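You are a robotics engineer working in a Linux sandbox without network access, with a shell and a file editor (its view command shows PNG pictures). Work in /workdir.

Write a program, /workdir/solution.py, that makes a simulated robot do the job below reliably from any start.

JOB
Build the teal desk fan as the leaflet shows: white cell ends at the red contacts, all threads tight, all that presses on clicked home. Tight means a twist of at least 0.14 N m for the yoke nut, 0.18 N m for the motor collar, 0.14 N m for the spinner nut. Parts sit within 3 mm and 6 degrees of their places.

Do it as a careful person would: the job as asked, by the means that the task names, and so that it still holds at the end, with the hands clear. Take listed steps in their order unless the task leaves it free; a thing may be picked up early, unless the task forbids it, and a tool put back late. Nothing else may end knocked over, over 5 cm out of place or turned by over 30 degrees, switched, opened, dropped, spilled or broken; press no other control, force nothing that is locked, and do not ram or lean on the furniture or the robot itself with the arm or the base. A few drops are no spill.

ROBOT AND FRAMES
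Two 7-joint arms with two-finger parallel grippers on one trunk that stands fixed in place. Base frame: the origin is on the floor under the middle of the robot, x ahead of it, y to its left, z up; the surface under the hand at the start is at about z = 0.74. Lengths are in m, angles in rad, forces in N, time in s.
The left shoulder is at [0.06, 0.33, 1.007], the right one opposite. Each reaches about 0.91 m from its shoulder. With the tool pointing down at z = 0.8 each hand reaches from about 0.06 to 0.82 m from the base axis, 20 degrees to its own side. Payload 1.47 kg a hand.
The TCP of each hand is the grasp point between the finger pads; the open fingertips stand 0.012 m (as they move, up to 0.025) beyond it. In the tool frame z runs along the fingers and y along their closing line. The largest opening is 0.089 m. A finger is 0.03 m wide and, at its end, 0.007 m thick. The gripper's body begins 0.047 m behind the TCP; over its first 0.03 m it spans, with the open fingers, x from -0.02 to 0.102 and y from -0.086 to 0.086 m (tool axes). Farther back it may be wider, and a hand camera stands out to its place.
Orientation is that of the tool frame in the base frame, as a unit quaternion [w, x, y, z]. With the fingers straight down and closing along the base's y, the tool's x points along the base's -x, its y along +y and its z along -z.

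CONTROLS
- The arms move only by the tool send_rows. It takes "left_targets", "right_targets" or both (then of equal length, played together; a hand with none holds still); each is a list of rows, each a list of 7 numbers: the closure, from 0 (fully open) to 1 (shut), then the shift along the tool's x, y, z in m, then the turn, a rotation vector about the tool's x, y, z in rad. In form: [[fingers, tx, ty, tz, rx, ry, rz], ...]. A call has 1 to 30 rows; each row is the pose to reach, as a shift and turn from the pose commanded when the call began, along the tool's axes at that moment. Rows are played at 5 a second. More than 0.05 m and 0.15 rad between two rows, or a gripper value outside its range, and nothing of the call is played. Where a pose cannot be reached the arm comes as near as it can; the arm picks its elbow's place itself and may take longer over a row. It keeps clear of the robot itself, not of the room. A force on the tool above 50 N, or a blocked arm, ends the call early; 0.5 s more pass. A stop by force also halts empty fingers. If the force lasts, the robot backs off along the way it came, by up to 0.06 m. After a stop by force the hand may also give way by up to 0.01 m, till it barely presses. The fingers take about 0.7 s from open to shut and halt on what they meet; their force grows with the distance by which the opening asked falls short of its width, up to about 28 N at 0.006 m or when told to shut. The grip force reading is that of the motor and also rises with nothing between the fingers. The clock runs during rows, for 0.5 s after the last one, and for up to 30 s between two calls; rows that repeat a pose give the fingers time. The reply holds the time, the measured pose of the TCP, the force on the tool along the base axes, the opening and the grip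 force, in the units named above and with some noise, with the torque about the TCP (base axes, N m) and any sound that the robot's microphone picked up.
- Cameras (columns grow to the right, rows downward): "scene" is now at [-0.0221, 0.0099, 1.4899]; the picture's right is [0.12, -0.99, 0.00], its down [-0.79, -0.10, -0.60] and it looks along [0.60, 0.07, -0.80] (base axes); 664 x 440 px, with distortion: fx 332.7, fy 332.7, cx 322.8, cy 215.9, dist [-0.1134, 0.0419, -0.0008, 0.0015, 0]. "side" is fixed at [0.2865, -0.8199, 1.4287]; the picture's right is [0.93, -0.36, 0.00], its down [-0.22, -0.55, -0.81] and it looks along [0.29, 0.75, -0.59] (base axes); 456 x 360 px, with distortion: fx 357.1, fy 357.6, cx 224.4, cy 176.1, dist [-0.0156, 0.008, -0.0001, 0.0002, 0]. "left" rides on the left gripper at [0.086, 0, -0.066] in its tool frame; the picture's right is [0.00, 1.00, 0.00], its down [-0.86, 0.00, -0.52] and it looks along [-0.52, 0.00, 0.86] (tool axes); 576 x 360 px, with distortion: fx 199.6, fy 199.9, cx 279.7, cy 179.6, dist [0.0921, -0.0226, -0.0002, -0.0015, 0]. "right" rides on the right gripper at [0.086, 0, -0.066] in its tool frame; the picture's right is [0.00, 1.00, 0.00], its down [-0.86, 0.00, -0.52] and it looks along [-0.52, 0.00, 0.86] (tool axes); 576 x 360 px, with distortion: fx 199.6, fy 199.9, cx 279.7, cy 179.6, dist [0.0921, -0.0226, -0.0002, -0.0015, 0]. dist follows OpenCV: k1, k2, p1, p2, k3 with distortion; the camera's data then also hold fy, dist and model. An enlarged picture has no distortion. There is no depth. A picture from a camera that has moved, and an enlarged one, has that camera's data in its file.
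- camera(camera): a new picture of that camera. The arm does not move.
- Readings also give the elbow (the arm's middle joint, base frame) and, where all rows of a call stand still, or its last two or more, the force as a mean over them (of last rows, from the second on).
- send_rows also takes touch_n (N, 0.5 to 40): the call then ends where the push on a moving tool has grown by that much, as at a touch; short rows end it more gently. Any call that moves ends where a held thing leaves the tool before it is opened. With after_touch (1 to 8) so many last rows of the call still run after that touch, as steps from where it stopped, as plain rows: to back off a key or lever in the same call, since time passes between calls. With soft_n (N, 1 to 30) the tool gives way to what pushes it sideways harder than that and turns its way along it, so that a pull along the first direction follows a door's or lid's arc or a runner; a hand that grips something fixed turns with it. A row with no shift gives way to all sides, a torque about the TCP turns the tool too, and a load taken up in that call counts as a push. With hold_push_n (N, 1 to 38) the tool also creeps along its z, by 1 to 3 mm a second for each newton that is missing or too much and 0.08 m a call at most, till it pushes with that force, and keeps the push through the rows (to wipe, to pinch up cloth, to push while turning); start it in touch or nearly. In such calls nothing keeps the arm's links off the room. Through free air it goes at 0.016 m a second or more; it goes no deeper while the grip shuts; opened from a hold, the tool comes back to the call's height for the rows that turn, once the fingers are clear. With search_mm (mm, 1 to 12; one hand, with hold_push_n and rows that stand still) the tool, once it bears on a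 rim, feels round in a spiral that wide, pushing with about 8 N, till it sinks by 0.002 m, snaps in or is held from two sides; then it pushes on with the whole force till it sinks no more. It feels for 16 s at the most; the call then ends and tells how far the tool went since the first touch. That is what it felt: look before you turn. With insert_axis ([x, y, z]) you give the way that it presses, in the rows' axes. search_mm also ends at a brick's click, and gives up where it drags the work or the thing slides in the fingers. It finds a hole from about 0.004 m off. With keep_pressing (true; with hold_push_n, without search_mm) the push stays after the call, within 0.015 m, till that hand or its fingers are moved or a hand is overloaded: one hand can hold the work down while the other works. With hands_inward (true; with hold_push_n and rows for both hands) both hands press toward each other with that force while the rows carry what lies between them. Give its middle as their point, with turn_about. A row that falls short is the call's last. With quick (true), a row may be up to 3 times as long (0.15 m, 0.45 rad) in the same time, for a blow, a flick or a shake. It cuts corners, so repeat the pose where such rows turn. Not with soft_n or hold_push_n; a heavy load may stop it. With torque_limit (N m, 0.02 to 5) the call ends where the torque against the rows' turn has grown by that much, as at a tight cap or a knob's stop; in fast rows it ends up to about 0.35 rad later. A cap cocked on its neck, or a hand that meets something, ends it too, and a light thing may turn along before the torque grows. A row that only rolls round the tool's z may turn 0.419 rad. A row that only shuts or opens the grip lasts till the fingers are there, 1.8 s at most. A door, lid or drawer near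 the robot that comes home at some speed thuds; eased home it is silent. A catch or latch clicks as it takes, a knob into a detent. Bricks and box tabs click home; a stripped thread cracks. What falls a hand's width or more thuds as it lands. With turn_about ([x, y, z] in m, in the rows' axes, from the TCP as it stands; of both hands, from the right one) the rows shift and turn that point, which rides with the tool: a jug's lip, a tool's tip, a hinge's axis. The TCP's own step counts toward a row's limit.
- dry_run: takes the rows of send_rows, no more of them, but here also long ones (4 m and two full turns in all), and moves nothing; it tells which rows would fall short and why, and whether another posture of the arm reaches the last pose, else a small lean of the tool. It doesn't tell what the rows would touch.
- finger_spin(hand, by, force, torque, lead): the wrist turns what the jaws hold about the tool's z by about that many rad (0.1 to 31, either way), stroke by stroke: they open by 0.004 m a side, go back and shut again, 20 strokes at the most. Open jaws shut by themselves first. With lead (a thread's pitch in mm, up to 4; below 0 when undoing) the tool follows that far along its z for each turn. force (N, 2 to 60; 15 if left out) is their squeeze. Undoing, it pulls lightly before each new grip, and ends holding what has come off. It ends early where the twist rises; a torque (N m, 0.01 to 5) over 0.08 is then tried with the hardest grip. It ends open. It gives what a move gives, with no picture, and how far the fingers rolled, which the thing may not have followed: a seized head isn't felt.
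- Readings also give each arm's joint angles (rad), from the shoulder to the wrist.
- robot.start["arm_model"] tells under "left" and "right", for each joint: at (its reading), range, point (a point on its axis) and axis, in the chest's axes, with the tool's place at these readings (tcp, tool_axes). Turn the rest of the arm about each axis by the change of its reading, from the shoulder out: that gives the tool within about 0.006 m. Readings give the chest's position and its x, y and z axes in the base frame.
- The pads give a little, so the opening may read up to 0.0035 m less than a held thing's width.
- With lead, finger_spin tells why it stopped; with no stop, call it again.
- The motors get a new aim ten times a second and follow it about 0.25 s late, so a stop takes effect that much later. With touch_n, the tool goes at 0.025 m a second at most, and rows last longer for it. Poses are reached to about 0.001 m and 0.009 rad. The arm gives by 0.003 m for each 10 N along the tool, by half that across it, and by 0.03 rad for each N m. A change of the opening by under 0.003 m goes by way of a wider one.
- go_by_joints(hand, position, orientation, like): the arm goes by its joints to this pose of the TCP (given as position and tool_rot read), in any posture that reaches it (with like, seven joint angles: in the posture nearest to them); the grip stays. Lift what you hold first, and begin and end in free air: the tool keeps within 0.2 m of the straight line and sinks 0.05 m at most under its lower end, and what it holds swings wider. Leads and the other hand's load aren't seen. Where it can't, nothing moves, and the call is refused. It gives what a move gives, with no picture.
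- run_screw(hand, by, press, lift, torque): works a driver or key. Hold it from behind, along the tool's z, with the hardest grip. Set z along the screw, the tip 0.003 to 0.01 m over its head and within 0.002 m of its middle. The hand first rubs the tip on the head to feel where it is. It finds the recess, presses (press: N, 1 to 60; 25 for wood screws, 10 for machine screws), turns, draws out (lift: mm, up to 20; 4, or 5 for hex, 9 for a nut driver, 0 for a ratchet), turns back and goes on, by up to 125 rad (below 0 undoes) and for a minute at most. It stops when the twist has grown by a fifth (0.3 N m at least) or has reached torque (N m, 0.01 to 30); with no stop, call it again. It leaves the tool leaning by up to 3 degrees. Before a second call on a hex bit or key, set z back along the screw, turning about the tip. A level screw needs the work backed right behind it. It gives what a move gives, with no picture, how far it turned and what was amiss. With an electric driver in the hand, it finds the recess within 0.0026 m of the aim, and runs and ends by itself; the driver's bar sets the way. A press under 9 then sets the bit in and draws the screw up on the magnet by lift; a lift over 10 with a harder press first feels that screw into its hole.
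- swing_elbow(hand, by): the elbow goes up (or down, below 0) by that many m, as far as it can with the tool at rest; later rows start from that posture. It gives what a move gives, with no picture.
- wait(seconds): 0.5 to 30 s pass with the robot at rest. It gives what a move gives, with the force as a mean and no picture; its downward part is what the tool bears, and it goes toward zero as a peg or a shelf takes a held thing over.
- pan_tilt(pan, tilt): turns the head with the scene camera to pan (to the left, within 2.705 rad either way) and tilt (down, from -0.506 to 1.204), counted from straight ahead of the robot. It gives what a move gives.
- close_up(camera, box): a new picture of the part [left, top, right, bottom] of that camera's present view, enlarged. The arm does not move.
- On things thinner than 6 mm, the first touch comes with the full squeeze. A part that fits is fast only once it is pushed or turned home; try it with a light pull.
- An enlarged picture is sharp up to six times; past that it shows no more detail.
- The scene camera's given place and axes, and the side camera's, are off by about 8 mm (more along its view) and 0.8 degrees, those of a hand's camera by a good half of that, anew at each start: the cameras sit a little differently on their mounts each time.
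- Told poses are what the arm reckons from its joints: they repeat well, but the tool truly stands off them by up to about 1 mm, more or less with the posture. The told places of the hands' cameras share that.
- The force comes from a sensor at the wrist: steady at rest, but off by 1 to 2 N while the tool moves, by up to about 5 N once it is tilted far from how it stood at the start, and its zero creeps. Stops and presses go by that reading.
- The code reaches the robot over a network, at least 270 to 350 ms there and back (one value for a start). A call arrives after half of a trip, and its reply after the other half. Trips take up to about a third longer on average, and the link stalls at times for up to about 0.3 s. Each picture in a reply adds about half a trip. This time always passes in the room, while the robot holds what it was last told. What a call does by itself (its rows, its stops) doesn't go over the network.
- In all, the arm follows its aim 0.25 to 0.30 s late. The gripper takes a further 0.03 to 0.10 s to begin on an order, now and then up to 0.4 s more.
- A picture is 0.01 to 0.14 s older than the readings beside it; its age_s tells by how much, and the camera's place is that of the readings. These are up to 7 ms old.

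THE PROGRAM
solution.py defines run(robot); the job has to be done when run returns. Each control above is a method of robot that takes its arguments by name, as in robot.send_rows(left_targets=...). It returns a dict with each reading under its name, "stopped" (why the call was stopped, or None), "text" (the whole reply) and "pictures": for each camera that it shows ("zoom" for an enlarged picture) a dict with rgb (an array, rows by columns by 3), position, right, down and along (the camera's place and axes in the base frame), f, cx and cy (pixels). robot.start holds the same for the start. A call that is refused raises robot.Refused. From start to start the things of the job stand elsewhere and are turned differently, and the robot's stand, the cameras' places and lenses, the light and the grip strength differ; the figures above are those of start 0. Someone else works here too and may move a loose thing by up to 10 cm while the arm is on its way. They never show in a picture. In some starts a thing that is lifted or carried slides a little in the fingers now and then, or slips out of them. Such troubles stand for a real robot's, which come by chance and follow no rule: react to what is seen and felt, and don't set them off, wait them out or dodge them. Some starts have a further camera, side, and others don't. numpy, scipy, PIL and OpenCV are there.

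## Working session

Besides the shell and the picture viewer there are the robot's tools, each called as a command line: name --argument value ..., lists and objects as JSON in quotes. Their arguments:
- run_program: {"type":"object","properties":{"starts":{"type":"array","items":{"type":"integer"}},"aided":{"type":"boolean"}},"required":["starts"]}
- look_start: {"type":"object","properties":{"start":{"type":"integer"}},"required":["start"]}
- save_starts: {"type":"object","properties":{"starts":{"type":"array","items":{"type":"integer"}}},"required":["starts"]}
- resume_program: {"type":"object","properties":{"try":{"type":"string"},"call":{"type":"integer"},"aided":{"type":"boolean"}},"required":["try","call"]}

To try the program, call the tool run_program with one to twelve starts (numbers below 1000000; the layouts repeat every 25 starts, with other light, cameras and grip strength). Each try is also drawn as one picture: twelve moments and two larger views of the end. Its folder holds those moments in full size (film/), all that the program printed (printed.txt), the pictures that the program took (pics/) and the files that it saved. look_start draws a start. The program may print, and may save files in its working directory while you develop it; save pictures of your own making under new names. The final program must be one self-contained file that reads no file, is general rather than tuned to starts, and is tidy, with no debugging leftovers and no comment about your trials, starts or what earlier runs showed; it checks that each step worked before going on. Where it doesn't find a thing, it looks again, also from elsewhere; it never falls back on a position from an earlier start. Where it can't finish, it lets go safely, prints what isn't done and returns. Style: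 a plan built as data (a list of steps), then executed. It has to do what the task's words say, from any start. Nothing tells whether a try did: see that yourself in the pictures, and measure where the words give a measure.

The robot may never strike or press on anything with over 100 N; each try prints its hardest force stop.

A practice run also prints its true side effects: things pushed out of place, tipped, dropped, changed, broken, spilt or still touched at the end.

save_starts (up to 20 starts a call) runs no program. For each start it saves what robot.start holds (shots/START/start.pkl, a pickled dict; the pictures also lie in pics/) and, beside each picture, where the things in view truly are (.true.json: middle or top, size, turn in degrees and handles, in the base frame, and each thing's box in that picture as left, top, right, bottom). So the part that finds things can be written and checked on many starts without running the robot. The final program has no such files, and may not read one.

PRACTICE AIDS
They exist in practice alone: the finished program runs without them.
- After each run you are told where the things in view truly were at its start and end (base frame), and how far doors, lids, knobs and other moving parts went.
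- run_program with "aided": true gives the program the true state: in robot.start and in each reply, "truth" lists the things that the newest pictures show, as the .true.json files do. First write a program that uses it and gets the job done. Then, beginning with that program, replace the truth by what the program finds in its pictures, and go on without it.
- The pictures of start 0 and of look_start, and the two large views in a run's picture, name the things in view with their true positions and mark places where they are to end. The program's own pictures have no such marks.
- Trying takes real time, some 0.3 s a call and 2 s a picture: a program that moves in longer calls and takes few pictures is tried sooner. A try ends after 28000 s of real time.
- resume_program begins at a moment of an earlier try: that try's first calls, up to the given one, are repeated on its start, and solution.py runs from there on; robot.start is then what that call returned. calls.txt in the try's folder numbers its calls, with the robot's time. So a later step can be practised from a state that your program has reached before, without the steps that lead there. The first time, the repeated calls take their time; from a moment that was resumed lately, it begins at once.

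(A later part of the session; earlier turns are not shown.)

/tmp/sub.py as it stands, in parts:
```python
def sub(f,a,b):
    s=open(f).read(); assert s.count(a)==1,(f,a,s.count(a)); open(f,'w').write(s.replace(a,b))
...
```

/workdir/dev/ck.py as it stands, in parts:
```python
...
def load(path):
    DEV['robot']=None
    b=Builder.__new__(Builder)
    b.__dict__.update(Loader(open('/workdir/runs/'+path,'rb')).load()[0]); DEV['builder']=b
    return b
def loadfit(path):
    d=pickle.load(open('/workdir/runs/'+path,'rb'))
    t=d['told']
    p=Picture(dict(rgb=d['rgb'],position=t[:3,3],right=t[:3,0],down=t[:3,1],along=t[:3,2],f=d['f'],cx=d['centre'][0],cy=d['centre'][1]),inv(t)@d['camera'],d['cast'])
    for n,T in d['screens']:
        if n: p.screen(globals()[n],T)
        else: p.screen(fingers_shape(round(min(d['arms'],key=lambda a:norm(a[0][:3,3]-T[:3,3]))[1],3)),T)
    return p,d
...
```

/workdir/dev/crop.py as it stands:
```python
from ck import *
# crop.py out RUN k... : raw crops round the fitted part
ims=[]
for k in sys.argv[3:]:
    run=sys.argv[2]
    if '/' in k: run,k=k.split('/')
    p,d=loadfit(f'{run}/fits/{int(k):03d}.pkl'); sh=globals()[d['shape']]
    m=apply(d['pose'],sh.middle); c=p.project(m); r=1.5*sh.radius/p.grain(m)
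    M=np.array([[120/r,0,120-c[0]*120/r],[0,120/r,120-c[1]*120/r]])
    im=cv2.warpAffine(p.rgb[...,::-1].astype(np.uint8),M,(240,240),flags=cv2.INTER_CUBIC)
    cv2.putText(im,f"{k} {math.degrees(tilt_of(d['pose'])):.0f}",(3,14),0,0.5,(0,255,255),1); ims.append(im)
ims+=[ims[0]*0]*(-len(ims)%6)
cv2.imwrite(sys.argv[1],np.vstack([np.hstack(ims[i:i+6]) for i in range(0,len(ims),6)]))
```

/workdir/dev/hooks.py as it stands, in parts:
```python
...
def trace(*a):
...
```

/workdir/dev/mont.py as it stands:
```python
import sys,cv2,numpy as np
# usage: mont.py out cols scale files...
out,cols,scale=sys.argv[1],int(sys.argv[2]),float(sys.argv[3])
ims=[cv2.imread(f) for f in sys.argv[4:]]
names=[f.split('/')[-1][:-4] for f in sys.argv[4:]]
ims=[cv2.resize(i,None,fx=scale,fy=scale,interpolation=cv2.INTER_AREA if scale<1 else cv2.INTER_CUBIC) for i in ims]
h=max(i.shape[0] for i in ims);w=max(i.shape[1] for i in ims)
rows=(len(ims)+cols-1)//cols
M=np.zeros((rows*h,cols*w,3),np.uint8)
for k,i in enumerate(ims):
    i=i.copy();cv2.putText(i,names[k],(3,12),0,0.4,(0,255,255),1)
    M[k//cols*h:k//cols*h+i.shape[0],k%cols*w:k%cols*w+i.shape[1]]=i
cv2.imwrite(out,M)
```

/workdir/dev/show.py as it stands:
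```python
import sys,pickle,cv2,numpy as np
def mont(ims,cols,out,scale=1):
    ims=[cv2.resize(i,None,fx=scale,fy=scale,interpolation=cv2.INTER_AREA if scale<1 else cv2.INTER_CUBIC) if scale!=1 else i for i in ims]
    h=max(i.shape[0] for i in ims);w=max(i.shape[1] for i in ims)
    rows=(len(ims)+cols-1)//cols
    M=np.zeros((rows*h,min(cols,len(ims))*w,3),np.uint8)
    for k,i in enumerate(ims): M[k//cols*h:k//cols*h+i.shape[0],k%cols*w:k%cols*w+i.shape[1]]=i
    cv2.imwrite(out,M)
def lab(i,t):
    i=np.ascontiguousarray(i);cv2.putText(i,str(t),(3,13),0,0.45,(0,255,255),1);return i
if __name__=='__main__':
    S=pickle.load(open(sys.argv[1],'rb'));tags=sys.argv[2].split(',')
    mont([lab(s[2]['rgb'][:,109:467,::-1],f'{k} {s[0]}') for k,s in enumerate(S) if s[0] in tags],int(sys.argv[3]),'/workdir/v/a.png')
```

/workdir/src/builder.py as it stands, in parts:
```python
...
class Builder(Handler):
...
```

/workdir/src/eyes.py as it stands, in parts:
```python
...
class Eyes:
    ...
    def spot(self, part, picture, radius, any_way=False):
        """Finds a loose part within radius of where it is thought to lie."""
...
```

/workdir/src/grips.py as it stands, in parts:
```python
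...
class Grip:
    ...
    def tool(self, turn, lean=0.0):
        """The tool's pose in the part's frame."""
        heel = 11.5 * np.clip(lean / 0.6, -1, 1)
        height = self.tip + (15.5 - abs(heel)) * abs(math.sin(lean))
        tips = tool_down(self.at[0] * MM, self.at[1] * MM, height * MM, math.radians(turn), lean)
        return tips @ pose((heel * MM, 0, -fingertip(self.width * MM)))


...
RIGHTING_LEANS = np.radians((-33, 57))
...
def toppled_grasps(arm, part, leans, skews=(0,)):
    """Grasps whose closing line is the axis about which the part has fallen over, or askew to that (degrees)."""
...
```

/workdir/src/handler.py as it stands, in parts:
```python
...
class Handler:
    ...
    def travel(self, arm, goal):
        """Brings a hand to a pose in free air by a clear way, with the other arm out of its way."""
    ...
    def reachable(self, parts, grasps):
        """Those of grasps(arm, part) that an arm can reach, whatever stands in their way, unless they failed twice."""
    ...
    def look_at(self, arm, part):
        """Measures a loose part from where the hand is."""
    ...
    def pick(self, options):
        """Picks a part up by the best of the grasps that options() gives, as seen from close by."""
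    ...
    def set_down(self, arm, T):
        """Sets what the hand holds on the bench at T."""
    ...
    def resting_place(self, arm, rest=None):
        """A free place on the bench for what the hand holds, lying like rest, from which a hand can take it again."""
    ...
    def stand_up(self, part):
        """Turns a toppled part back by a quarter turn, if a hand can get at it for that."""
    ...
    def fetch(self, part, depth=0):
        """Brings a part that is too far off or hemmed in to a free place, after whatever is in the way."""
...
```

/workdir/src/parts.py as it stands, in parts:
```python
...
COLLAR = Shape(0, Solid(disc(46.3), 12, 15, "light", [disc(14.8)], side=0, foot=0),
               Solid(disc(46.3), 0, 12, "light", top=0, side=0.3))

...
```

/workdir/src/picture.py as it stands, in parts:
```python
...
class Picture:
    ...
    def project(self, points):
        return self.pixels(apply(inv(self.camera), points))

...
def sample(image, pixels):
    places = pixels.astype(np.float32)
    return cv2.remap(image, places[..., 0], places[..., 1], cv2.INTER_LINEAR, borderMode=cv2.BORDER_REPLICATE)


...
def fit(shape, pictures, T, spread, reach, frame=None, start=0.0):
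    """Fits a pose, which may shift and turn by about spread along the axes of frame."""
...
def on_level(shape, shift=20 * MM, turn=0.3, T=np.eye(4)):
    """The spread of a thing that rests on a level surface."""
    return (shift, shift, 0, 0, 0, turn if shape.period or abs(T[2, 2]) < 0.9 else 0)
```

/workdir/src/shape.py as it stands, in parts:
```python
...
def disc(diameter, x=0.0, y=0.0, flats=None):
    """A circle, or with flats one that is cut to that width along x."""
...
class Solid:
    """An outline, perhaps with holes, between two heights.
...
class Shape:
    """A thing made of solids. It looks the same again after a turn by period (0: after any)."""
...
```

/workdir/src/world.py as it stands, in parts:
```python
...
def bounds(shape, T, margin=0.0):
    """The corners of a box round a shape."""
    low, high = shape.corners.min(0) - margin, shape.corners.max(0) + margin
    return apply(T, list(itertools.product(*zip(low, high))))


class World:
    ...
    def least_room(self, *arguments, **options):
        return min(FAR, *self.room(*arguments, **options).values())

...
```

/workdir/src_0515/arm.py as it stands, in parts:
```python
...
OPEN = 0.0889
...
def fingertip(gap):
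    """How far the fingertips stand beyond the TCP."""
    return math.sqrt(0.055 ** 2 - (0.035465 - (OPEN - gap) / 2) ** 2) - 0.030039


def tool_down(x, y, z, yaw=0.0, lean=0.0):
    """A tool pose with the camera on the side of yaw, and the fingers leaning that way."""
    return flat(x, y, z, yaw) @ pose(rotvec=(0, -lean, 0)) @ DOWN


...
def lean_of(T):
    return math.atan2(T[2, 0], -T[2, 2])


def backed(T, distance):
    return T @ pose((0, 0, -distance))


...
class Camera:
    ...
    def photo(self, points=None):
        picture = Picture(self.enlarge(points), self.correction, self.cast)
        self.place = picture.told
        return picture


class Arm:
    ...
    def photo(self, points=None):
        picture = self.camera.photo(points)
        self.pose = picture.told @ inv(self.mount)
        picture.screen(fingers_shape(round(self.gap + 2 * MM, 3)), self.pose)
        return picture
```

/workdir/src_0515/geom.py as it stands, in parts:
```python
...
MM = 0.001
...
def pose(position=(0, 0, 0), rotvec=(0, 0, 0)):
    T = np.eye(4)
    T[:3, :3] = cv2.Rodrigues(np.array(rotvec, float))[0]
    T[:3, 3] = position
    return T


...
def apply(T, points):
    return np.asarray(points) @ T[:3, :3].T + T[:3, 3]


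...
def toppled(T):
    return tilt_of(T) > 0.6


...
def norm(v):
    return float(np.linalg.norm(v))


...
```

View /tmp/a.jpg

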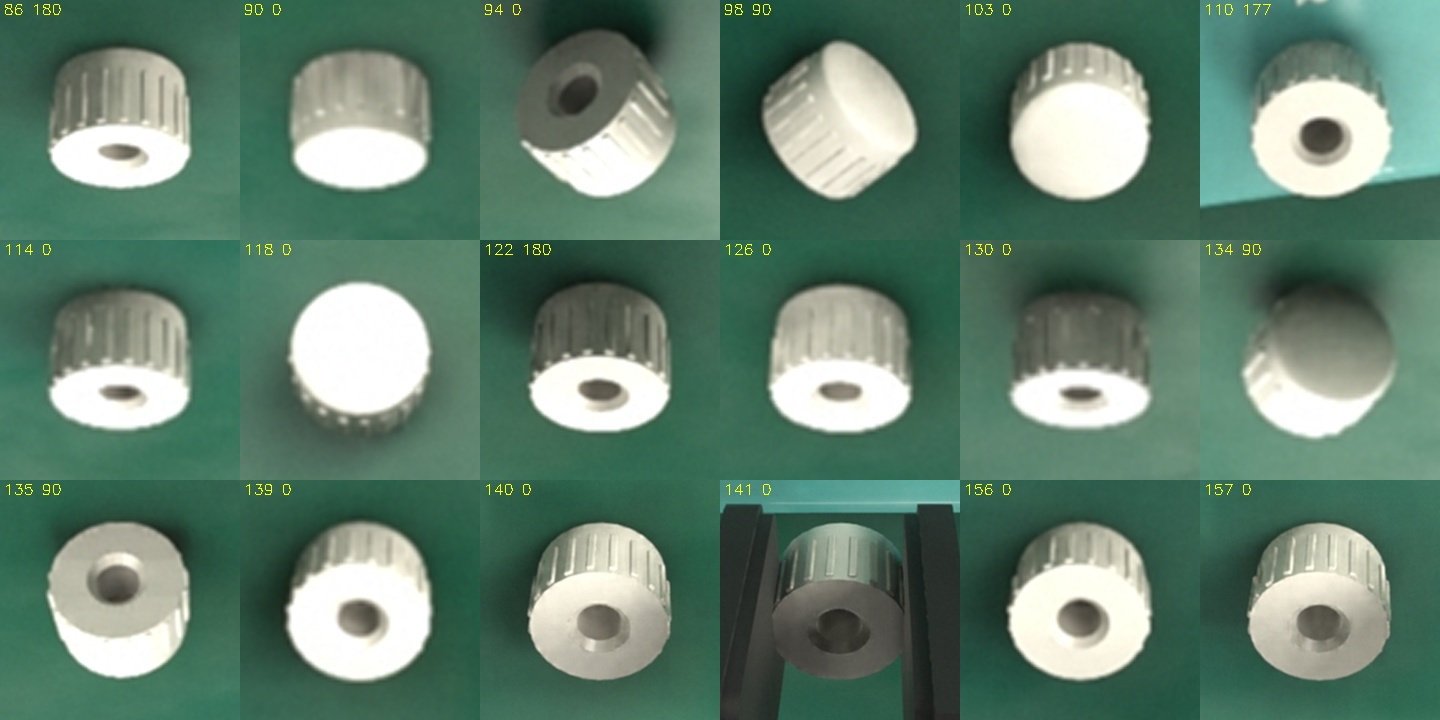

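```bash
cd /workdir/runs/029_start81; awk '/=== STEP 16/,/=== STEP 17/' log.txt | grep -v "press\|stroke\|tighten\|CHANGES\|REFUSED\|set down\|lower\|locate" | cut -c1-120 | head -40; cd ..; grep -h underside 02[6-9]*/log.txt | grep -v knob2 | cut -d']' -f2 | tr '\n' ';'
```

```text
[580 1069s] === STEP 16 motor collar 
[584 1076s] spot collar 0.96 #154
[586 1079s] last look collar 0.92 1.00 [-0.14 -0.43  0.    0.    0.    0.  ] #155
[588 1084s] shut collar 46.00 46.30 [-0.1  0.4 -0.3] None 
[591 1087s] held collar firm 0.89 0.89 0.89 [-0.36  0.47 -1.2   0.09 -3.24 -0.  ] #156
[597 1096s] spot collar 0.96 #157
[599 1100s] last look collar 0.89 1.00 [-0.24 -0.25  0.    0.    0.    0.  ] #158
[601 1104s] shut collar 45.20 46.30 [ 0.6  0.6 -0.2] None 
[604 1109s] INJECTED DROP collar 0.03 [  0.14 -19.94  73.5 ] 
[605 1110s] TROUBLE the collar has slipped out of the fingers 
[612 1119s] VIEWS collar [ 0.35 -0.05  0.83] 0.13 #160
[612 1119s] spot cap 0.94 #161
[612 1119s] on things collar 0.95 0.92 0.93 [ 0.32 -0.04  0.87] 2.76 #162
[618 1158s] triangulate collar 0.95 [321.39 -37.58 876.89] 2.76 #163
[621 1174s] last look collar 0.88 1.00 [-0.06  0.21  0.    0.    0.    0.  ] #164
[623 1178s] shut collar 45.20 46.30 [ 1.4  3.5 -2.1] None 
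[629 1186s] held collar firm 0.76 0.77 0.78 [ 0.18  0.19 -0.49 -0.02 -0.8  -0.  ] #165
[636 1199s] spot collar 0.68 #166
[636 1199s] underside collar 0.57 1.00 0.89 0.95 
[636 1199s] spot collar 0.89 #167
[638 1204s] last look collar 0.67 1.00 [-0.43 -0.54  0.    0.    0.    0.  ] #168
[640 1208s] shut collar 46.00 46.30 [ 0.8 -0.2  0.1] None 
[645 1218s] held collar firm 0.71 0.73 0.72 [-1.24  0.21 -0.27  0.29 -5.83  0.  ] #169
[651 1226s] spot collar 0.55 #170
[651 1226s] spot collar 0.62 #171
[653 1230s] last look collar 0.68 1.00 [ 0.07 -0.23  0.    0.    0.   -2.54] #172
[655 1234s] shut collar 46.00 46.30 [ 1.9  1.1 -0.4] None 
[660 1243s] held collar SUNK 0.56 0.78 0.81 [ -0.23   0.12  -0.96  -1.65 -13.96   1.06] #173
[666 1253s] spot collar 0.70 #174
[666 1253s] underside collar 0.38 1.00 0.76 0.81 
[666 1253s] spot collar 0.76 #175
[668 1256s] last look collar 0.75 1.00 [-0.17 -0.47  0.    0.    0.    0.  ] #176
[670 1261s] shut collar 45.20 46.30 [ 0.5 -0.1  0.4] None 
[674 1266s] held collar firm 0.57 0.66 0.70 [-1.99  0.14  1.07  0.05  8.45  0.  ] #177
[679 1278s] height 11.16 
[679 1278s] NOT HOME 11.16 [] 
[682 1282s] held collar firm 0.58 0.66 0.69 [-0.28  0.07  0.22  0.14  6.69  0.  ] #179
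[687 1294s] height 16.12 
[687 1294s] NOT HOME 16.12 [] 
[690 1298s] held collar firm 0.60 0.60 0.68 [ 0.01 -0.   -0.02  0.15  3.01 -0.  ] #181
 underside collar 0.57 1.00 0.89 0.95 ; underside collar 0.38 1.00 0.76 0.81 ; underside knob1 0.02 1.00 0.95 0.97 ; underside clip2 0.24 1.00 0.87 0.92 ;
```

```bash
cd /workdir/dev; grep "collar" ../runs/029_start81/log.txt | grep "spot\|last" | tail -5 | cut -c1-60; python crop.py /tmp/a.jpg 029_start81 154 163 164 165 167 168 169 171 172 173 175 176 177 179;  python - <<'E'
import re
L=[l for l in open('/workdir/runs/029_start76/log.txt') if 'underside' in l or 'clip2' in l and 'spot' in l]
print(''.join(l[:70]+'\n' for l in L))
E
```

```text
[1038 1962s] last look collar 0.68 1.00 [-0.28 -0.06  0.    
[1110 2102s] spot collar 0.82 #277
[1112 2105s] last look collar 0.69 1.00 [-0.09 -0.37  0.    
[1185 2242s] spot collar 0.81 #294
[1187 2245s] last look collar 0.68 1.00 [ 0.14 -0.13  0.    
[423 687s] spot clip2 0.95 #116

[576 987s] spot clip2 0.87 #139

[590 1009s] spot clip2 0.94 #142
```

View /tmp/a.jpg

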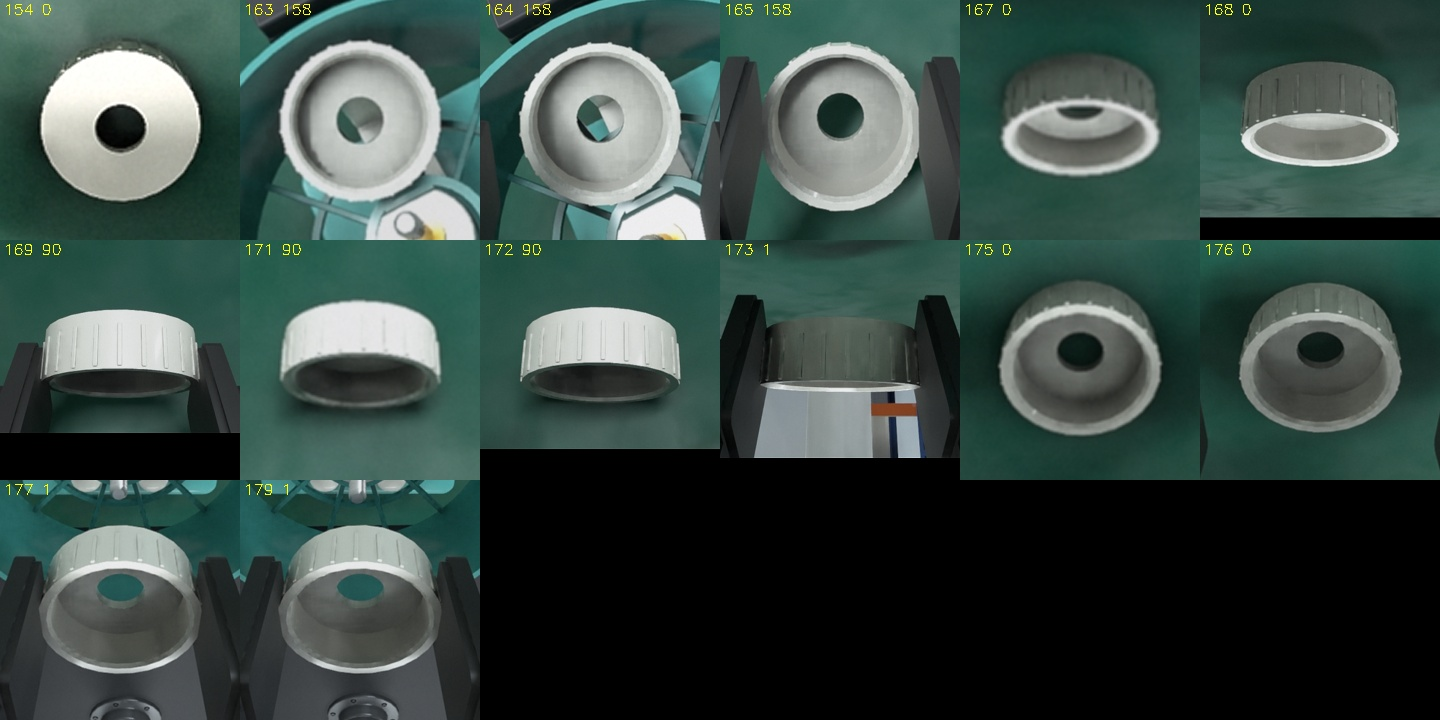

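```bash
cd /workdir/runs/029_start84; awk '/=== STEP 12/,/=== STEP 13/' log.txt | grep -v "press\|stroke\|tighten\|CHANGES\|REFUSED" | cut -c1-120 | tail -12; cd ../029_start85;  awk '/=== STEP 15/,/=== STEP 16/' log.txt | grep -v "press\|stroke\|tighten\|CHANGES\|REFUSED" | cut -c1-120 | head -30; cat ../../dev/x_drop.py
```

```text
[491 854s] === STEP 12 drum 
[495 860s] spot drum 0.88 #121
[497 864s] last look drum 0.70 0.86 [-0.01 -0.02  0.    0.    0.   -1.86] #122
[499 869s] shut drum 38.00 38.00 [ 0.4 -0.8 -0.3] None 
[502 874s] INJECTED DROP drum 0.00 [-48.01   0.64  68.  ] 
[503 876s] TROUBLE the drum has slipped out of the fingers 
[510 885s] VIEWS drum [0.29 0.1  0.8 ] 0.14 #124
[510 885s] on mat drum 0.47 0.28 [0.27 0.09 0.77] 0.00 #125
[510 885s] on mat drum 0.39 0.22 [0.27 0.1  0.77] 0.00 #126
[510 885s] on mat drum 0.36 0.25 [0.29 0.09 0.77] 0.00 #127
[510 885s] on things drum 0.85 0.71 1.00 [0.28 0.1  0.81] 1.54 #128
[511 904s] CHECKPOINT 99 call 511 real 1177 
[588 949s] === STEP 15 motor 
[592 954s] spot motor 0.96 #137
[592 954s] spot cap 0.97 #138
[594 958s] last look motor 0.90 1.00 [ 0.02  0.12  0.    0.    0.   -0.94] #139
[596 962s] shut motor 22.10 22.00 [ 0.4  0.1 -0.5] None 
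[599 968s] INJECTED DROP motor 0.04 [ 14.95 -33.69  58.7 ] 
[600 969s] TROUBLE the motor has slipped out of the fingers 
[607 978s] VIEWS motor [0.42 0.06 0.83] 0.19 #141
[607 978s] spot collar 0.91 #142
[607 978s] on mat motor 0.41 0.51 [ 0.41 -0.03  0.75] 1.88 #143
[607 978s] on mat motor 0.39 0.57 [ 0.41 -0.04  0.75] 1.57 #144
[607 978s] on mat motor 0.38 0.50 [ 0.4  -0.03  0.75] 1.82 #145
[607 978s] on things motor 0.83 0.70 0.83 [0.38 0.11 0.77] 3.00 #146
[609 1010s] leaflet  0.69 [-0.02  0.02  0.    0.    0.    0.06] #147
[609 1010s] TROUBLE the motor cannot be reached 
[611 1010s] leaflet  0.69 [-0.03  0.02  0.    0.    0.    0.08] #148
[611 1010s] TROUBLE the motor cannot be reached 
[613 1010s] leaflet  0.69 [-0.03  0.02  0.    0.    0.    0.09] #149
[613 1010s] TROUBLE the motor cannot be reached 
[615 1010s] leaflet  0.69 [-0.03  0.02  0.    0.    0.    0.05] #150
[615 1010s] TROUBLE the motor cannot be reached 
[617 1010s] leaflet  0.69 [-0.03  0.02  0.    0.    0.    0.08] #151
[617 1010s] TROUBLE the motor cannot be reached 
[619 1010s] leaflet  0.69 [-0.03  0.02  0.    0.    0.    0.05] #152
[619 1010s] TROUBLE the motor cannot be reached 
[621 1010s] leaflet  0.69 [-0.03  0.01  0.    0.    0.    0.08] #153
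[621 1010s] TROUBLE the motor cannot be reached 
[623 1010s] leaflet  0.69 [-0.03  0.01  0.    0.    0.    0.12] #154
[623 1010s] TROUBLE the motor cannot be reached 
[625 1010s] leaflet  0.69 [-0.03  0.03  0.    0.    0.    0.05] #155


# drop injection (development only)
DROPS = {76: (2, 3, 4, 5, 6), 79: (8, 9, 11, 13, 14), 81: (15, 16, 17, 18), 84: (7, 10, 12, 20, 21), 85: (6, 9, 14, 15, 18, 21)}
START = int(os.getcwd().split('start')[-1])
DROPPED = set()
_sight_up = Builder.sight_up


def dropping_sight_up(builder, arm, step):
    number = PLAN.index(step)
    if number not in DROPS.get(START, ()) or number in DROPPED:
        return _sight_up(builder, arm, step)
    DROPPED.add(number)
    rng = np.random.default_rng(START * 100 + number)
    host = builder.world.parts[step.host]
    like = builder.placings(arm, step, arm.hold, arm.width, host.pose @ step.place)[0][1]
    view = like @ inv(arm.hold) @ pose((-step.view[0], 0, -step.entry - step.view[1]))
    back = (arm.pose - view)[:3, 3] * (1, 1, 0)
    far = rng.uniform(0, 0.05)
    T = shifted(view, back / norm(back) * far + UP * rng.uniform(0, 0.01))
    while builder.room_now(arm, T) < 0.01:
        T = raised(T, 0.005)
    builder.travel(arm, T)
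    trace('INJECTED DROP', arm.held.name, far, (arm.pose @ arm.hold - host.pose @ step.place)[:3, 3] * 1000)
    arm.follow(min(OPEN, arm.width + 0.008), arm.aim, arm.aim)
    builder.check_hold(arm, dict(stopped='left the tool'))


Builder.sight_up = dropping_sight_up
```

```bash
cd /workdir/runs; python ../dev/mont.py /tmp/a.jpg 2 1.0 029_start84/fits/128_*.jpg 029_start85/fits/146_*.jpg 029_start84/fits/123_changes.jpg 029_start85/fits/141_views_motor_1.jpg
```

```text
(no output)
```

View /tmp/a.jpg

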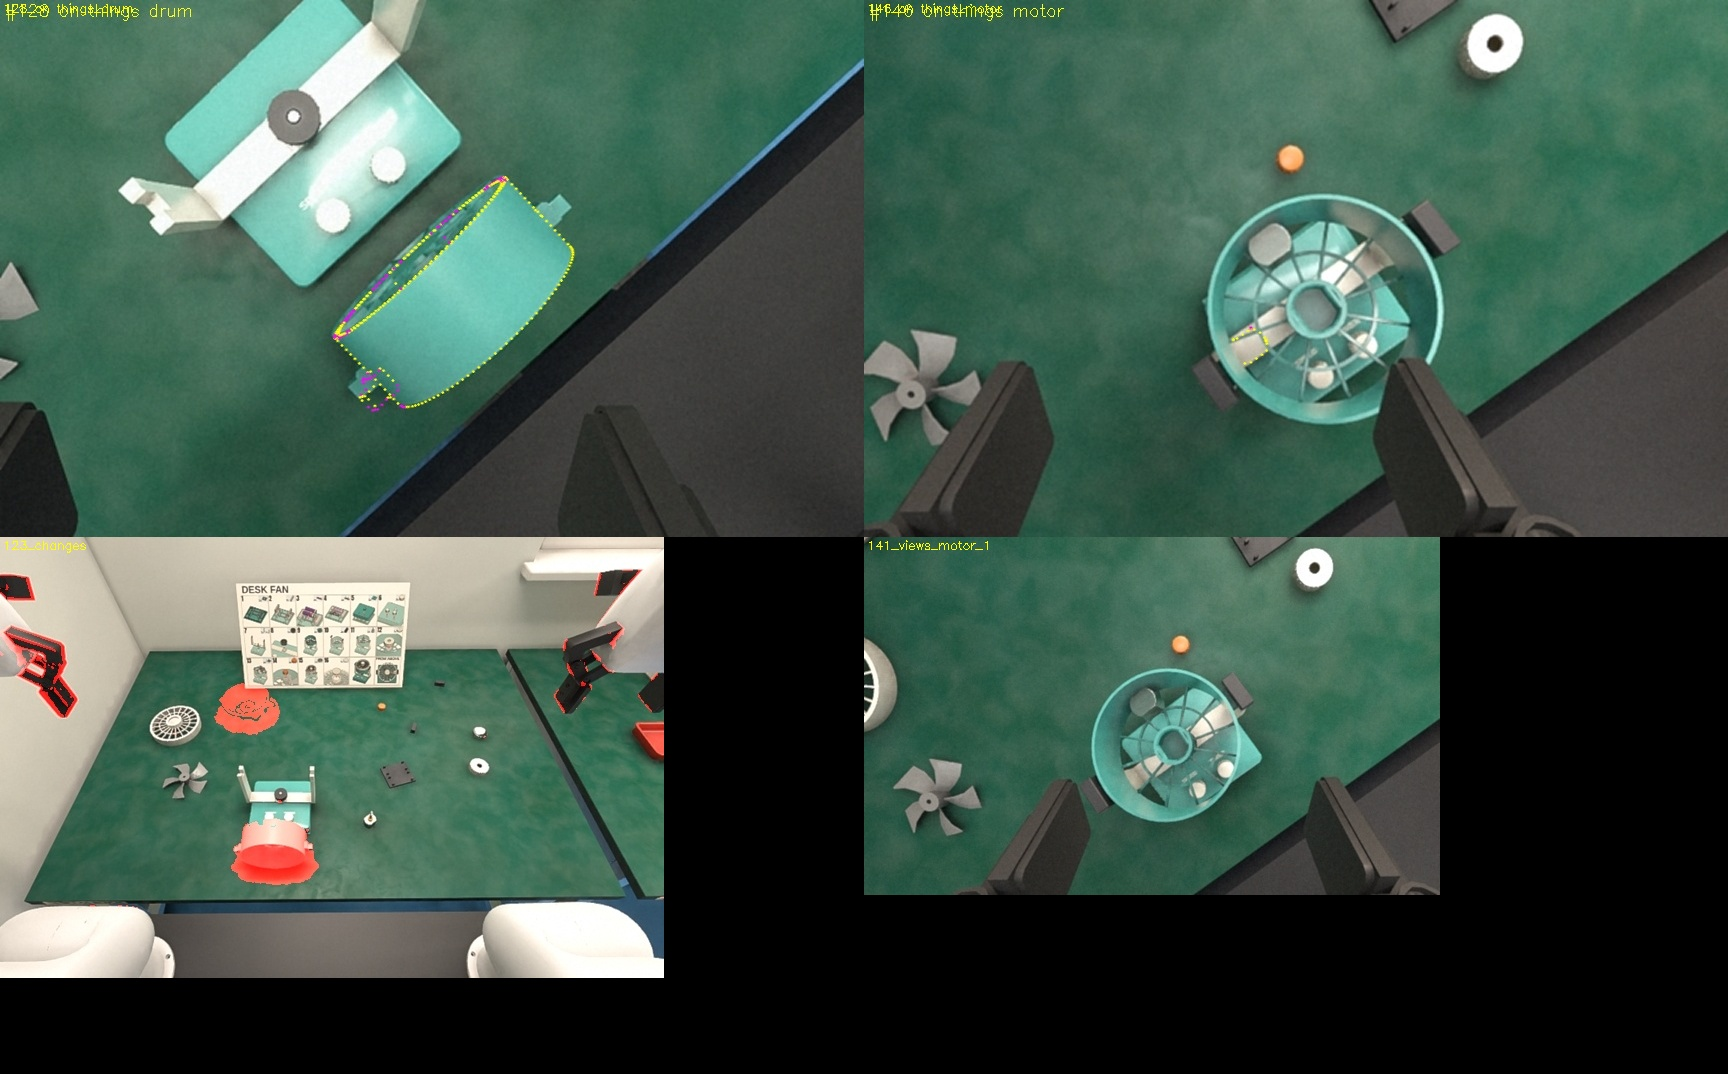

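```bash
cd /workdir/dev; cat > t1.py <<'E'
import glob,pickle,collections,os
import numpy as np
out=collections.defaultdict(list)
for f in sorted(glob.glob('/workdir/runs/0*/fits/*_*.jpg')):
    n=os.path.basename(f)
    if not any(k in n for k in ('knob','_nut','clip','collar','spinner','_cap')) or not any(k in n for k in('spot','last look','triang')): continue
    p=f[:f.rindex('/')+1]+n.split('_')[0]+'.pkl'
    if not os.path.exists(p): continue
    d=pickle.load(open(p,'rb')); z=d['pose'][2,2]
    out[d['shape'],'up' if z>0.9 else 'inv' if z<-0.7 else 'side'].append(f.split('/')[3]+'/'+n.split('_')[0])
pickle.dump(dict(out),open('/tmp/ends.pkl','wb'))
for k,v in sorted(out.items()): print(k,len(v),v[:14] if k[1]=='inv' else '')
E
python t1.py; du -sh ../runs; df -h /workdir | tail -1
```

```text
('CAP', 'inv') 6 ['025_start54/084', '025_start54/085', '025_start54/112', '025_start72/163', '025_start72/164', '025_start72/166']
('CAP', 'side') 2 
('CAP', 'up') 86 
('CLIP', 'side') 7 
('CLIP', 'up') 225 
('COLLAR', 'inv') 3 ['029_start81/163', '029_start81/164', '029_start81/166']
('COLLAR', 'side') 3 
('COLLAR', 'up') 155 
('KNOB', 'inv') 8 ['029_start79/078', '029_start79/086', '029_start79/087', '029_start79/110', '029_start79/111', '029_start79/113', '029_start79/122', '029_start79/123']
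('KNOB', 'side') 30 
('KNOB', 'up') 274 
('NUT', 'up') 132 
('SPINNER', 'up') 85 
8.7G	../runs
/dev/vda        252G   11G   71G  13% /
```

```bash
cd /workdir/dev; cat > t1.py <<'E'
from ck import *
def flip(sh,T): return T@pose(sh.middle,(math.pi,0,0))@pose(-sh.middle)
def scan(name,items,ds):
    sh=globals()[name]; print(name,'   ',' '.join(f'{d:4.1f}' for d in ds))
    for it in items:
        run,k=it.split('/'); p,d=loadfit(f'{run}/fits/{int(k):03d}.pkl'); T=d['pose']
        if T[2,2]>0.9: T=flip(sh,T)
        T=fit(sh,[p],T,on_level(sh,2*MM,0.02,T),1.5*MM).pose
        print(it[4:],' '.join(f"{fit(Shape(0,Solid(disc(x),0,0.1,top=0,side=0,foot=1)),[p],T,on_level(sh,0.5*MM,0.02),MM).agreement:4.2f}" for x in ds))
scan('KNOB',['029_start79/%d'%k for k in (86,87,114,115,122,126,130,139,140,156,90,103,104,118)],np.arange(5,10.1,0.5))
scan('COLLAR',['029_start81/%d'%k for k in (167,168,175,176,277,154,155,157)],np.arange(37,43.1,0.5))
scan('CAP',['025_start54/084', '025_start54/085', '025_start54/112', '025_start72/163', '025_start72/164', '025_start72/166'],np.arange(24,33.1,1))
E
python t1.py
```

```text
KNOB      5.0  5.5  6.0  6.5  7.0  7.5  8.0  8.5  9.0  9.5 10.0
start79/86 0.07 0.10 0.13 0.19 0.25 0.39 0.45 0.53 0.56 0.44 0.39
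start79/87 0.69 0.63 0.53 0.56 0.57 0.55 0.59 0.85 0.98 0.81 0.57
start79/114 0.21 0.17 0.18 0.19 0.25 0.35 0.36 0.40 0.41 0.44 0.38
start79/115 0.64 0.66 0.60 0.53 0.54 0.51 0.68 0.92 0.95 0.71 0.51
start79/122 0.29 0.21 0.38 0.31 0.48 0.63 0.73 0.82 0.71 0.61 0.44
start79/126 0.21 0.23 0.23 0.21 0.31 0.35 0.38 0.38 0.39 0.38 0.36
start79/130 0.20 0.29 0.14 0.23 0.25 0.30 0.36 0.30 0.37 0.38 0.36
start79/139 0.46 0.54 0.59 0.65 0.63 0.61 0.57 0.48 0.42 0.36 0.26
start79/140 0.38 0.49 0.64 0.93 0.22 0.33 0.63 0.66 0.71 0.59 0.42
start79/156 0.61 0.54 0.66 0.78 0.58 0.62 0.71 0.79 0.69 0.54 0.40
start79/90 0.00 0.00 0.00 0.00 0.00 0.00 0.00 0.00 0.00 0.00 0.00
start79/103 0.00 0.00 0.00 0.00 0.00 0.01 0.01 0.02 0.03 0.02 0.02
start79/104 0.02 0.11 0.14 0.14 0.14 0.19 0.30 0.25 0.27 0.26 0.28
start79/118 0.00 0.00 0.00 0.00 0.00 0.00 0.00 0.00 0.00 0.00 0.00
COLLAR     37.0 37.5 38.0 38.5 39.0 39.5 40.0 40.5 41.0 41.5 42.0 42.5 43.0
start81/167 0.77 0.86 0.89 0.85 0.78 0.68 0.60 0.53 0.55 0.58 0.62 0.65 0.70
start81/168 0.52 0.74 0.80 0.46 0.46 0.49 0.55 0.70 0.80 0.78 0.64 0.54 0.58
start81/175 0.44 0.48 0.58 0.79 0.95 0.91 0.73 0.53 0.42 0.36 0.36 0.39 0.49
start81/176 0.37 0.41 0.49 0.63 0.86 0.76 0.58 0.48 0.64 0.72 0.57 0.42 0.37
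start81/277 0.42 0.47 0.54 0.75 0.94 0.88 0.71 0.59 0.62 0.56 0.46 0.40 0.49
start81/154 0.03 0.04 0.04 0.04 0.04 0.03 0.02 0.02 0.02 0.01 0.03 0.03 0.26
start81/155 0.04 0.02 0.01 0.03 0.03 0.03 0.03 0.02 0.02 0.02 0.02 0.02 0.01
start81/157 0.06 0.07 0.07 0.08 0.08 0.07 0.06 0.06 0.06 0.07 0.06 0.05 0.04
CAP     24.0 25.0 26.0 27.0 28.0 29.0 30.0 31.0 32.0 33.0
start54/084 0.09 0.05 0.25 0.31 0.35 0.37 0.23 0.17 0.20 0.15
start54/085 0.19 0.20 0.32 0.27 0.32 0.31 0.27 0.23 0.25 0.24
start54/112 0.13 0.33 0.35 0.35 0.29 0.26 0.21 0.27 0.24 0.21
start72/163 0.52 0.50 0.37 0.49 0.54 0.48 0.71 0.70 0.51 0.41
start72/164 0.35 0.43 0.48 0.46 0.42 0.43 0.52 0.31 0.27 0.21
start72/166 0.31 0.28 0.24 0.24 0.22 0.25 0.27 0.26 0.26 0.25
```

```bash
cd /workdir/dev; cat > x_flip.py <<'E'


# flipping exploration (development only)
START = int(os.getcwd().split('start')[-1])


def tip_over(b, part):
    def grasps(arm, part):
        for g in toppled_grasps(arm, part, RIGHTING_LEANS):
            if part.pose[2, 2] > 0.8 or g.tool[:3, 2] @ part.pose[:3, 2] > 0:
                yield g
    part.unsure = False
    arm = b.pick(lambda: b.reachable([part], grasps))
    if not arm:
        b.fetch(part)
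        part.unsure = False
        arm = b.pick(lambda: b.reachable([part], grasps))
    lean = max(RIGHTING_LEANS, key=lambda lean: abs(lean - lean_of(arm.pose)))
    b.set_down(arm, b.resting_place(arm, tool_down(0, 0, 0, 0, lean) @ arm.hold))
    return arm


def photos(b, arm, part, label):
    toward = math.atan2(*(part.middle - arm.shoulder)[1::-1])
    for turn, lean in ((0, 0), (1.5, 0), (0, 0.95), (0, -0.55)):
        T = backed(tool_down(*part.middle, toward + turn, lean), 0.06)
        if b.world.least_room(arm, T, OPEN) > 0.012:
            b.travel(arm, T)
            picture = arm.photo(bounds(part.shape, part.pose, 0.045))
            sight = b.eyes.spot(part, picture, 0.02)
            trace('DATA', part.name, label, sight.score, sight, picture, part.shape)
            if sight.score > 0.7:
                part.pose = sight.pose


def explore(b, step):
    for name in {0: ('nut', 'clip1', 'spinner', 'collar'), 1: ('spinner', 'cap', 'knob1', 'nut'), 2: ('clip1', 'collar', 'cap', 'knob1')}[START % 3]:
        part = b.world.parts[name]
        try:
            trace('=== FLIP', name)
            photos(b, tip_over(b, part), part, 'side')
            photos(b, tip_over(b, part), part, 'inv')
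            part.unsure = True
            trace('=== RIGHT', name)
            for _ in range(5):
                if not toppled(part.pose):
                    break
                if not b.stand_up(part):
                    b.fetch(part)
            arm = min(b.arms, key=lambda arm: norm(arm.shoulder - part.middle))
            b.travel(arm, backed(tool_down(*part.middle, 0), 0.06))
            b.look_at(arm, part)
        except Exception as e:
            print(name, repr(e))
            trace('TROUBLE', repr(e))
            for arm in b.arms:
                if arm.held:
                    b.set_down(arm, b.resting_place(arm))
    b.done.add(step)


Builder.put_in = explore
E
```

```text
(no output)
```

```bash
cd /workdir/src; PYTHONPATH=../dev python - <<'E'
from sub import *
sub('parts.py','''               Solid(disc(46.3), 0, 12, "light", top=0, side=0.3))''','''               Solid(disc(46.3), 0, 12, "light", [disc(39.1)], top=0, side=0.3))''')
sub('arm.py','''(0.035465 - (OPEN - gap) / 2)''','''(0.035465 - (OPEN - min(gap, OPEN)) / 2)''')
E
cd ../dev; cat > t1.py <<'E'
from ck import *
E_=pickle.load(open('/tmp/ends.pkl','rb'))
def flip(sh,T): return T@pose(sh.middle,(math.pi,0,0))@pose(-sh.middle)
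def hollow(p,T):
    ring=np.c_[disc(2*MM),np.zeros(24)]
    a,b=(np.median(sample(p.smooth,p.project(apply(T,ring*r))[None]).mean(2)) for r in (1.5,7))
    return a/b
for name in ('KNOB','SPINNER'):
  for kind in ('up','inv','side'):
    out=[]
    for it in E_.get((name,kind),[]):
        run,k=it.split('/')
        try: p,d=loadfit(f'{run}/fits/{k}.pkl')
        except Exception as e: continue
        sh=globals()[name]; T=d['pose']; ray=p.camera[:3,3]-apply(T,sh.middle); c=T[:3,2]@ray/norm(ray)
        if c>0: T=flip(sh,T)
        out.append((round(float(hollow(p,T)),2),it[4:],round(float(abs(c)),2)))
    out.sort()
    print(name,kind,len(out),out[:34], out[-3:])
E
python t1.py
```

```text
KNOB up 274 [(0.41, 'start79/207', 0.85), (0.42, 'start79/241', 0.85), (0.43, 'start79/156', 0.85), (0.44, 'start79/077', 0.85), (0.44, 'start79/224', 0.85), (0.44, 'start79/258', 0.85), (0.46, 'start79/173', 0.85), (0.47, 'start79/139', 0.85), (0.47, 'start79/190', 0.85), (0.48, 'start79/259', 0.79), (0.49, 'start79/138', 0.85), (0.49, 'start79/157', 0.79), (0.5, 'start79/191', 0.79), (0.5, 'start79/208', 0.79), (0.52, 'start79/174', 0.79), (0.52, 'start79/225', 0.79), (0.52, 'start79/242', 0.79), (0.56, 'start79/076', 0.97), (0.56, 'start79/131', 0.41), (0.59, 'start79/140', 0.79), (0.65, 'start79/130', 0.45), (0.7, 'start79/126', 0.55), (0.75, 'start79/114', 0.49), (0.77, 'start79/127', 0.41), (0.79, 'start79/115', 0.41), (0.83, 'start75/071', 0.89), (0.84, 'start75/066', 0.74), (0.86, 'start75/074', 0.74), (0.87, 'start0/017', 0.9), (0.87, 'start0/065', 0.9), (0.88, 'start1/058', 0.77), (0.89, 'start76/111', 0.77), (0.9, 'start54/066', 0.83), (0.92, 'start72/067', 0.77)] [(1.14, 'start59/065', 0.97), (1.22, 'start79/096', 0.41), (1.5, 'start87/066', 0.78)]
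KNOB inv 8 [(0.29, 'start79/110', 0.88), (0.39, 'start79/111', 0.82), (0.43, 'start79/078', 0.85), (0.51, 'start79/122', 0.57), (0.61, 'start79/123', 0.41), (0.69, 'start79/087', 0.41), (0.78, 'start79/113', 0.53), (0.82, 'start79/086', 0.49)] [(0.69, 'start79/087', 0.41), (0.78, 'start79/113', 0.53), (0.82, 'start79/086', 0.49)]
KNOB side 30 [(0.55, 'start79/135', 0.87), (0.62, 'start79/136', 0.92), (0.76, 'start79/121', 0.82), (0.96, 'start54/100', 0.2), (0.97, 'start54/106', 0.56), (0.97, 'start79/089', 0.4), (0.98, 'start54/117', 0.22), (0.99, 'start54/056', 0.21), (0.99, 'start54/072', 0.37), (1.0, 'start54/073', 0.33), (1.0, 'start54/087', 0.14), (1.0, 'start54/099', 0.0), (1.0, 'start54/127', 0.66), (1.0, 'start54/150', 0.23), (1.0, 'start54/157', 0.06), (1.0, 'start79/098', 0.43), (1.0, 'start79/100', 0.92), (1.01, 'start54/078', 0.28), (1.01, 'start54/095', 0.75), (1.01, 'start54/096', 0.78), (1.01, 'start54/097', 0.74), (1.02, 'start4/055', 0.17), (1.02, 'start54/142', 0.58), (1.02, 'start79/134', 0.83), (1.03, 'start79/099', 0.88), (1.03, 'start79/133', 0.89), (1.07, 'start79/117', 0.26), (1.08, 'start79/125', 0.84), (1.28, 'start79/093', 0.75), (1.37, 'start79/129', 0.9)] [(1.08, 'start79/125', 0.84), (1.28, 'start79/093', 0.75), (1.37, 'start79/129', 0.9)]
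SPINNER up 85 [(0.91, 'start4/122', 0.78), (0.92, 'start6/128', 0.91), (0.92, 'start83/067', 0.57), (0.94, 'start54/067', 0.68), (0.95, 'start71/008', 0.8), (0.96, 'start5/119', 0.77), (0.96, 'start54/145', 0.93), (0.97, 'start4/057', 0.87), (0.97, 'start43/134', 0.89), (0.97, 'start71/144', 0.72), (0.97, 'start87/122', 0.84), (0.98, 'start0/118', 0.74), (0.98, 'start5/118', 0.83), (0.98, 'start83/230', 0.86), (0.99, 'start0/117', 0.82), (0.99, 'start53/007', 0.65), (0.99, 'start62/008', 0.76), (0.99, 'start62/145', 0.83), (0.99, 'start75/131', 0.75), (0.99, 'start76/070', 0.76), (0.99, 'start77/136', 0.82), (0.99, 'start78/007', 0.64), (0.99, 'start83/231', 0.81), (0.99, 'start85/006', 0.88), (1.0, 'start2/023', 0.62), (1.0, 'start2/024', 0.61), (1.0, 'start28/007', 0.65), (1.0, 'start37/046', 0.78), (1.0, 'start6/008', 0.67), (1.0, 'start6/127', 0.95), (1.0, 'start72/120', 0.83), (1.0, 'start75/130', 0.82), (1.0, 'start76/165', 0.83), (1.0, 'start77/024', 0.62)] [(1.12, 'start83/084', 0.67), (1.17, 'start4/063', 0.7), (1.17, 'start83/078', 0.58)]
SPINNER inv 0 [] []
SPINNER side 0 [] []
```

```bash
cd /workdir/dev; python - <<'E'
import re
s=open('t1.py').read()
s=s.replace("""    a,b=(np.median(sample(p.smooth,p.project(apply(T,ring*r))[None]).mean(2)) for r in (1.5,7))""","""    a,b=(np.percentile(sample(p.smooth,p.project(apply(T,ring*r))[None]).mean(2),15) for r in (2,6.5))""")
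s=s.replace("print(name,kind,len(out),out[:34], out[-3:])","print(name,kind,len(out),' '.join(f'{a}:{b[5:]}:{c}' for a,b,c in out[:32 if name=='KNOB' else 4]))")
open('t1.py','w').write(s)
E
python t1.py
```

```text
KNOB up 274 0.32:79/207:0.85 0.32:79/224:0.85 0.33:79/077:0.85 0.33:79/156:0.85 0.33:79/258:0.85 0.34:79/138:0.85 0.34:79/139:0.85 0.34:79/173:0.85 0.34:79/241:0.85 0.35:79/190:0.85 0.44:79/076:0.97 0.45:79/115:0.41 0.46:79/130:0.45 0.47:79/114:0.49 0.47:79/131:0.41 0.51:79/127:0.41 0.52:79/126:0.55 0.54:79/225:0.79 0.54:79/242:0.79 0.55:79/157:0.79 0.55:79/259:0.79 0.56:79/174:0.79 0.56:79/208:0.79 0.57:79/140:0.79 0.57:79/191:0.79 0.95:54/066:0.83 0.97:4/058:0.91 0.97:72/062:0.77 0.97:76/111:0.77 0.98:6/075:0.86 0.98:75/071:0.89 0.98:75/074:0.74
KNOB inv 8 0.25:79/110:0.88 0.33:79/078:0.85 0.34:79/111:0.82 0.36:79/122:0.57 0.46:79/113:0.53 0.48:79/087:0.41 0.49:79/123:0.41 0.52:79/086:0.49
KNOB side 30 0.47:79/135:0.87 0.53:79/136:0.92 0.98:54/106:0.56 1.0:54/150:0.23 1.0:54/157:0.06 1.01:54/087:0.14 1.01:54/117:0.22 1.01:54/127:0.66 1.01:79/121:0.82 1.03:54/095:0.75 1.04:54/100:0.2 1.04:79/100:0.92 1.05:54/096:0.78 1.05:54/099:0.0 1.05:54/142:0.58 1.05:79/089:0.4 1.06:54/097:0.74 1.07:54/056:0.21 1.07:54/072:0.37 1.07:54/073:0.33 1.07:54/078:0.28 1.09:79/098:0.43 1.1:4/055:0.17 1.1:79/099:0.88 1.12:79/125:0.84 1.18:79/129:0.9 1.27:79/117:0.26 1.53:79/134:0.83 1.68:79/133:0.89 2.33:79/093:0.75
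SPINNER up 85 0.97:6/128:0.91 0.98:71/008:0.8 0.99:4/122:0.78 0.99:54/067:0.68
SPINNER inv 0 
SPINNER side 0 
```

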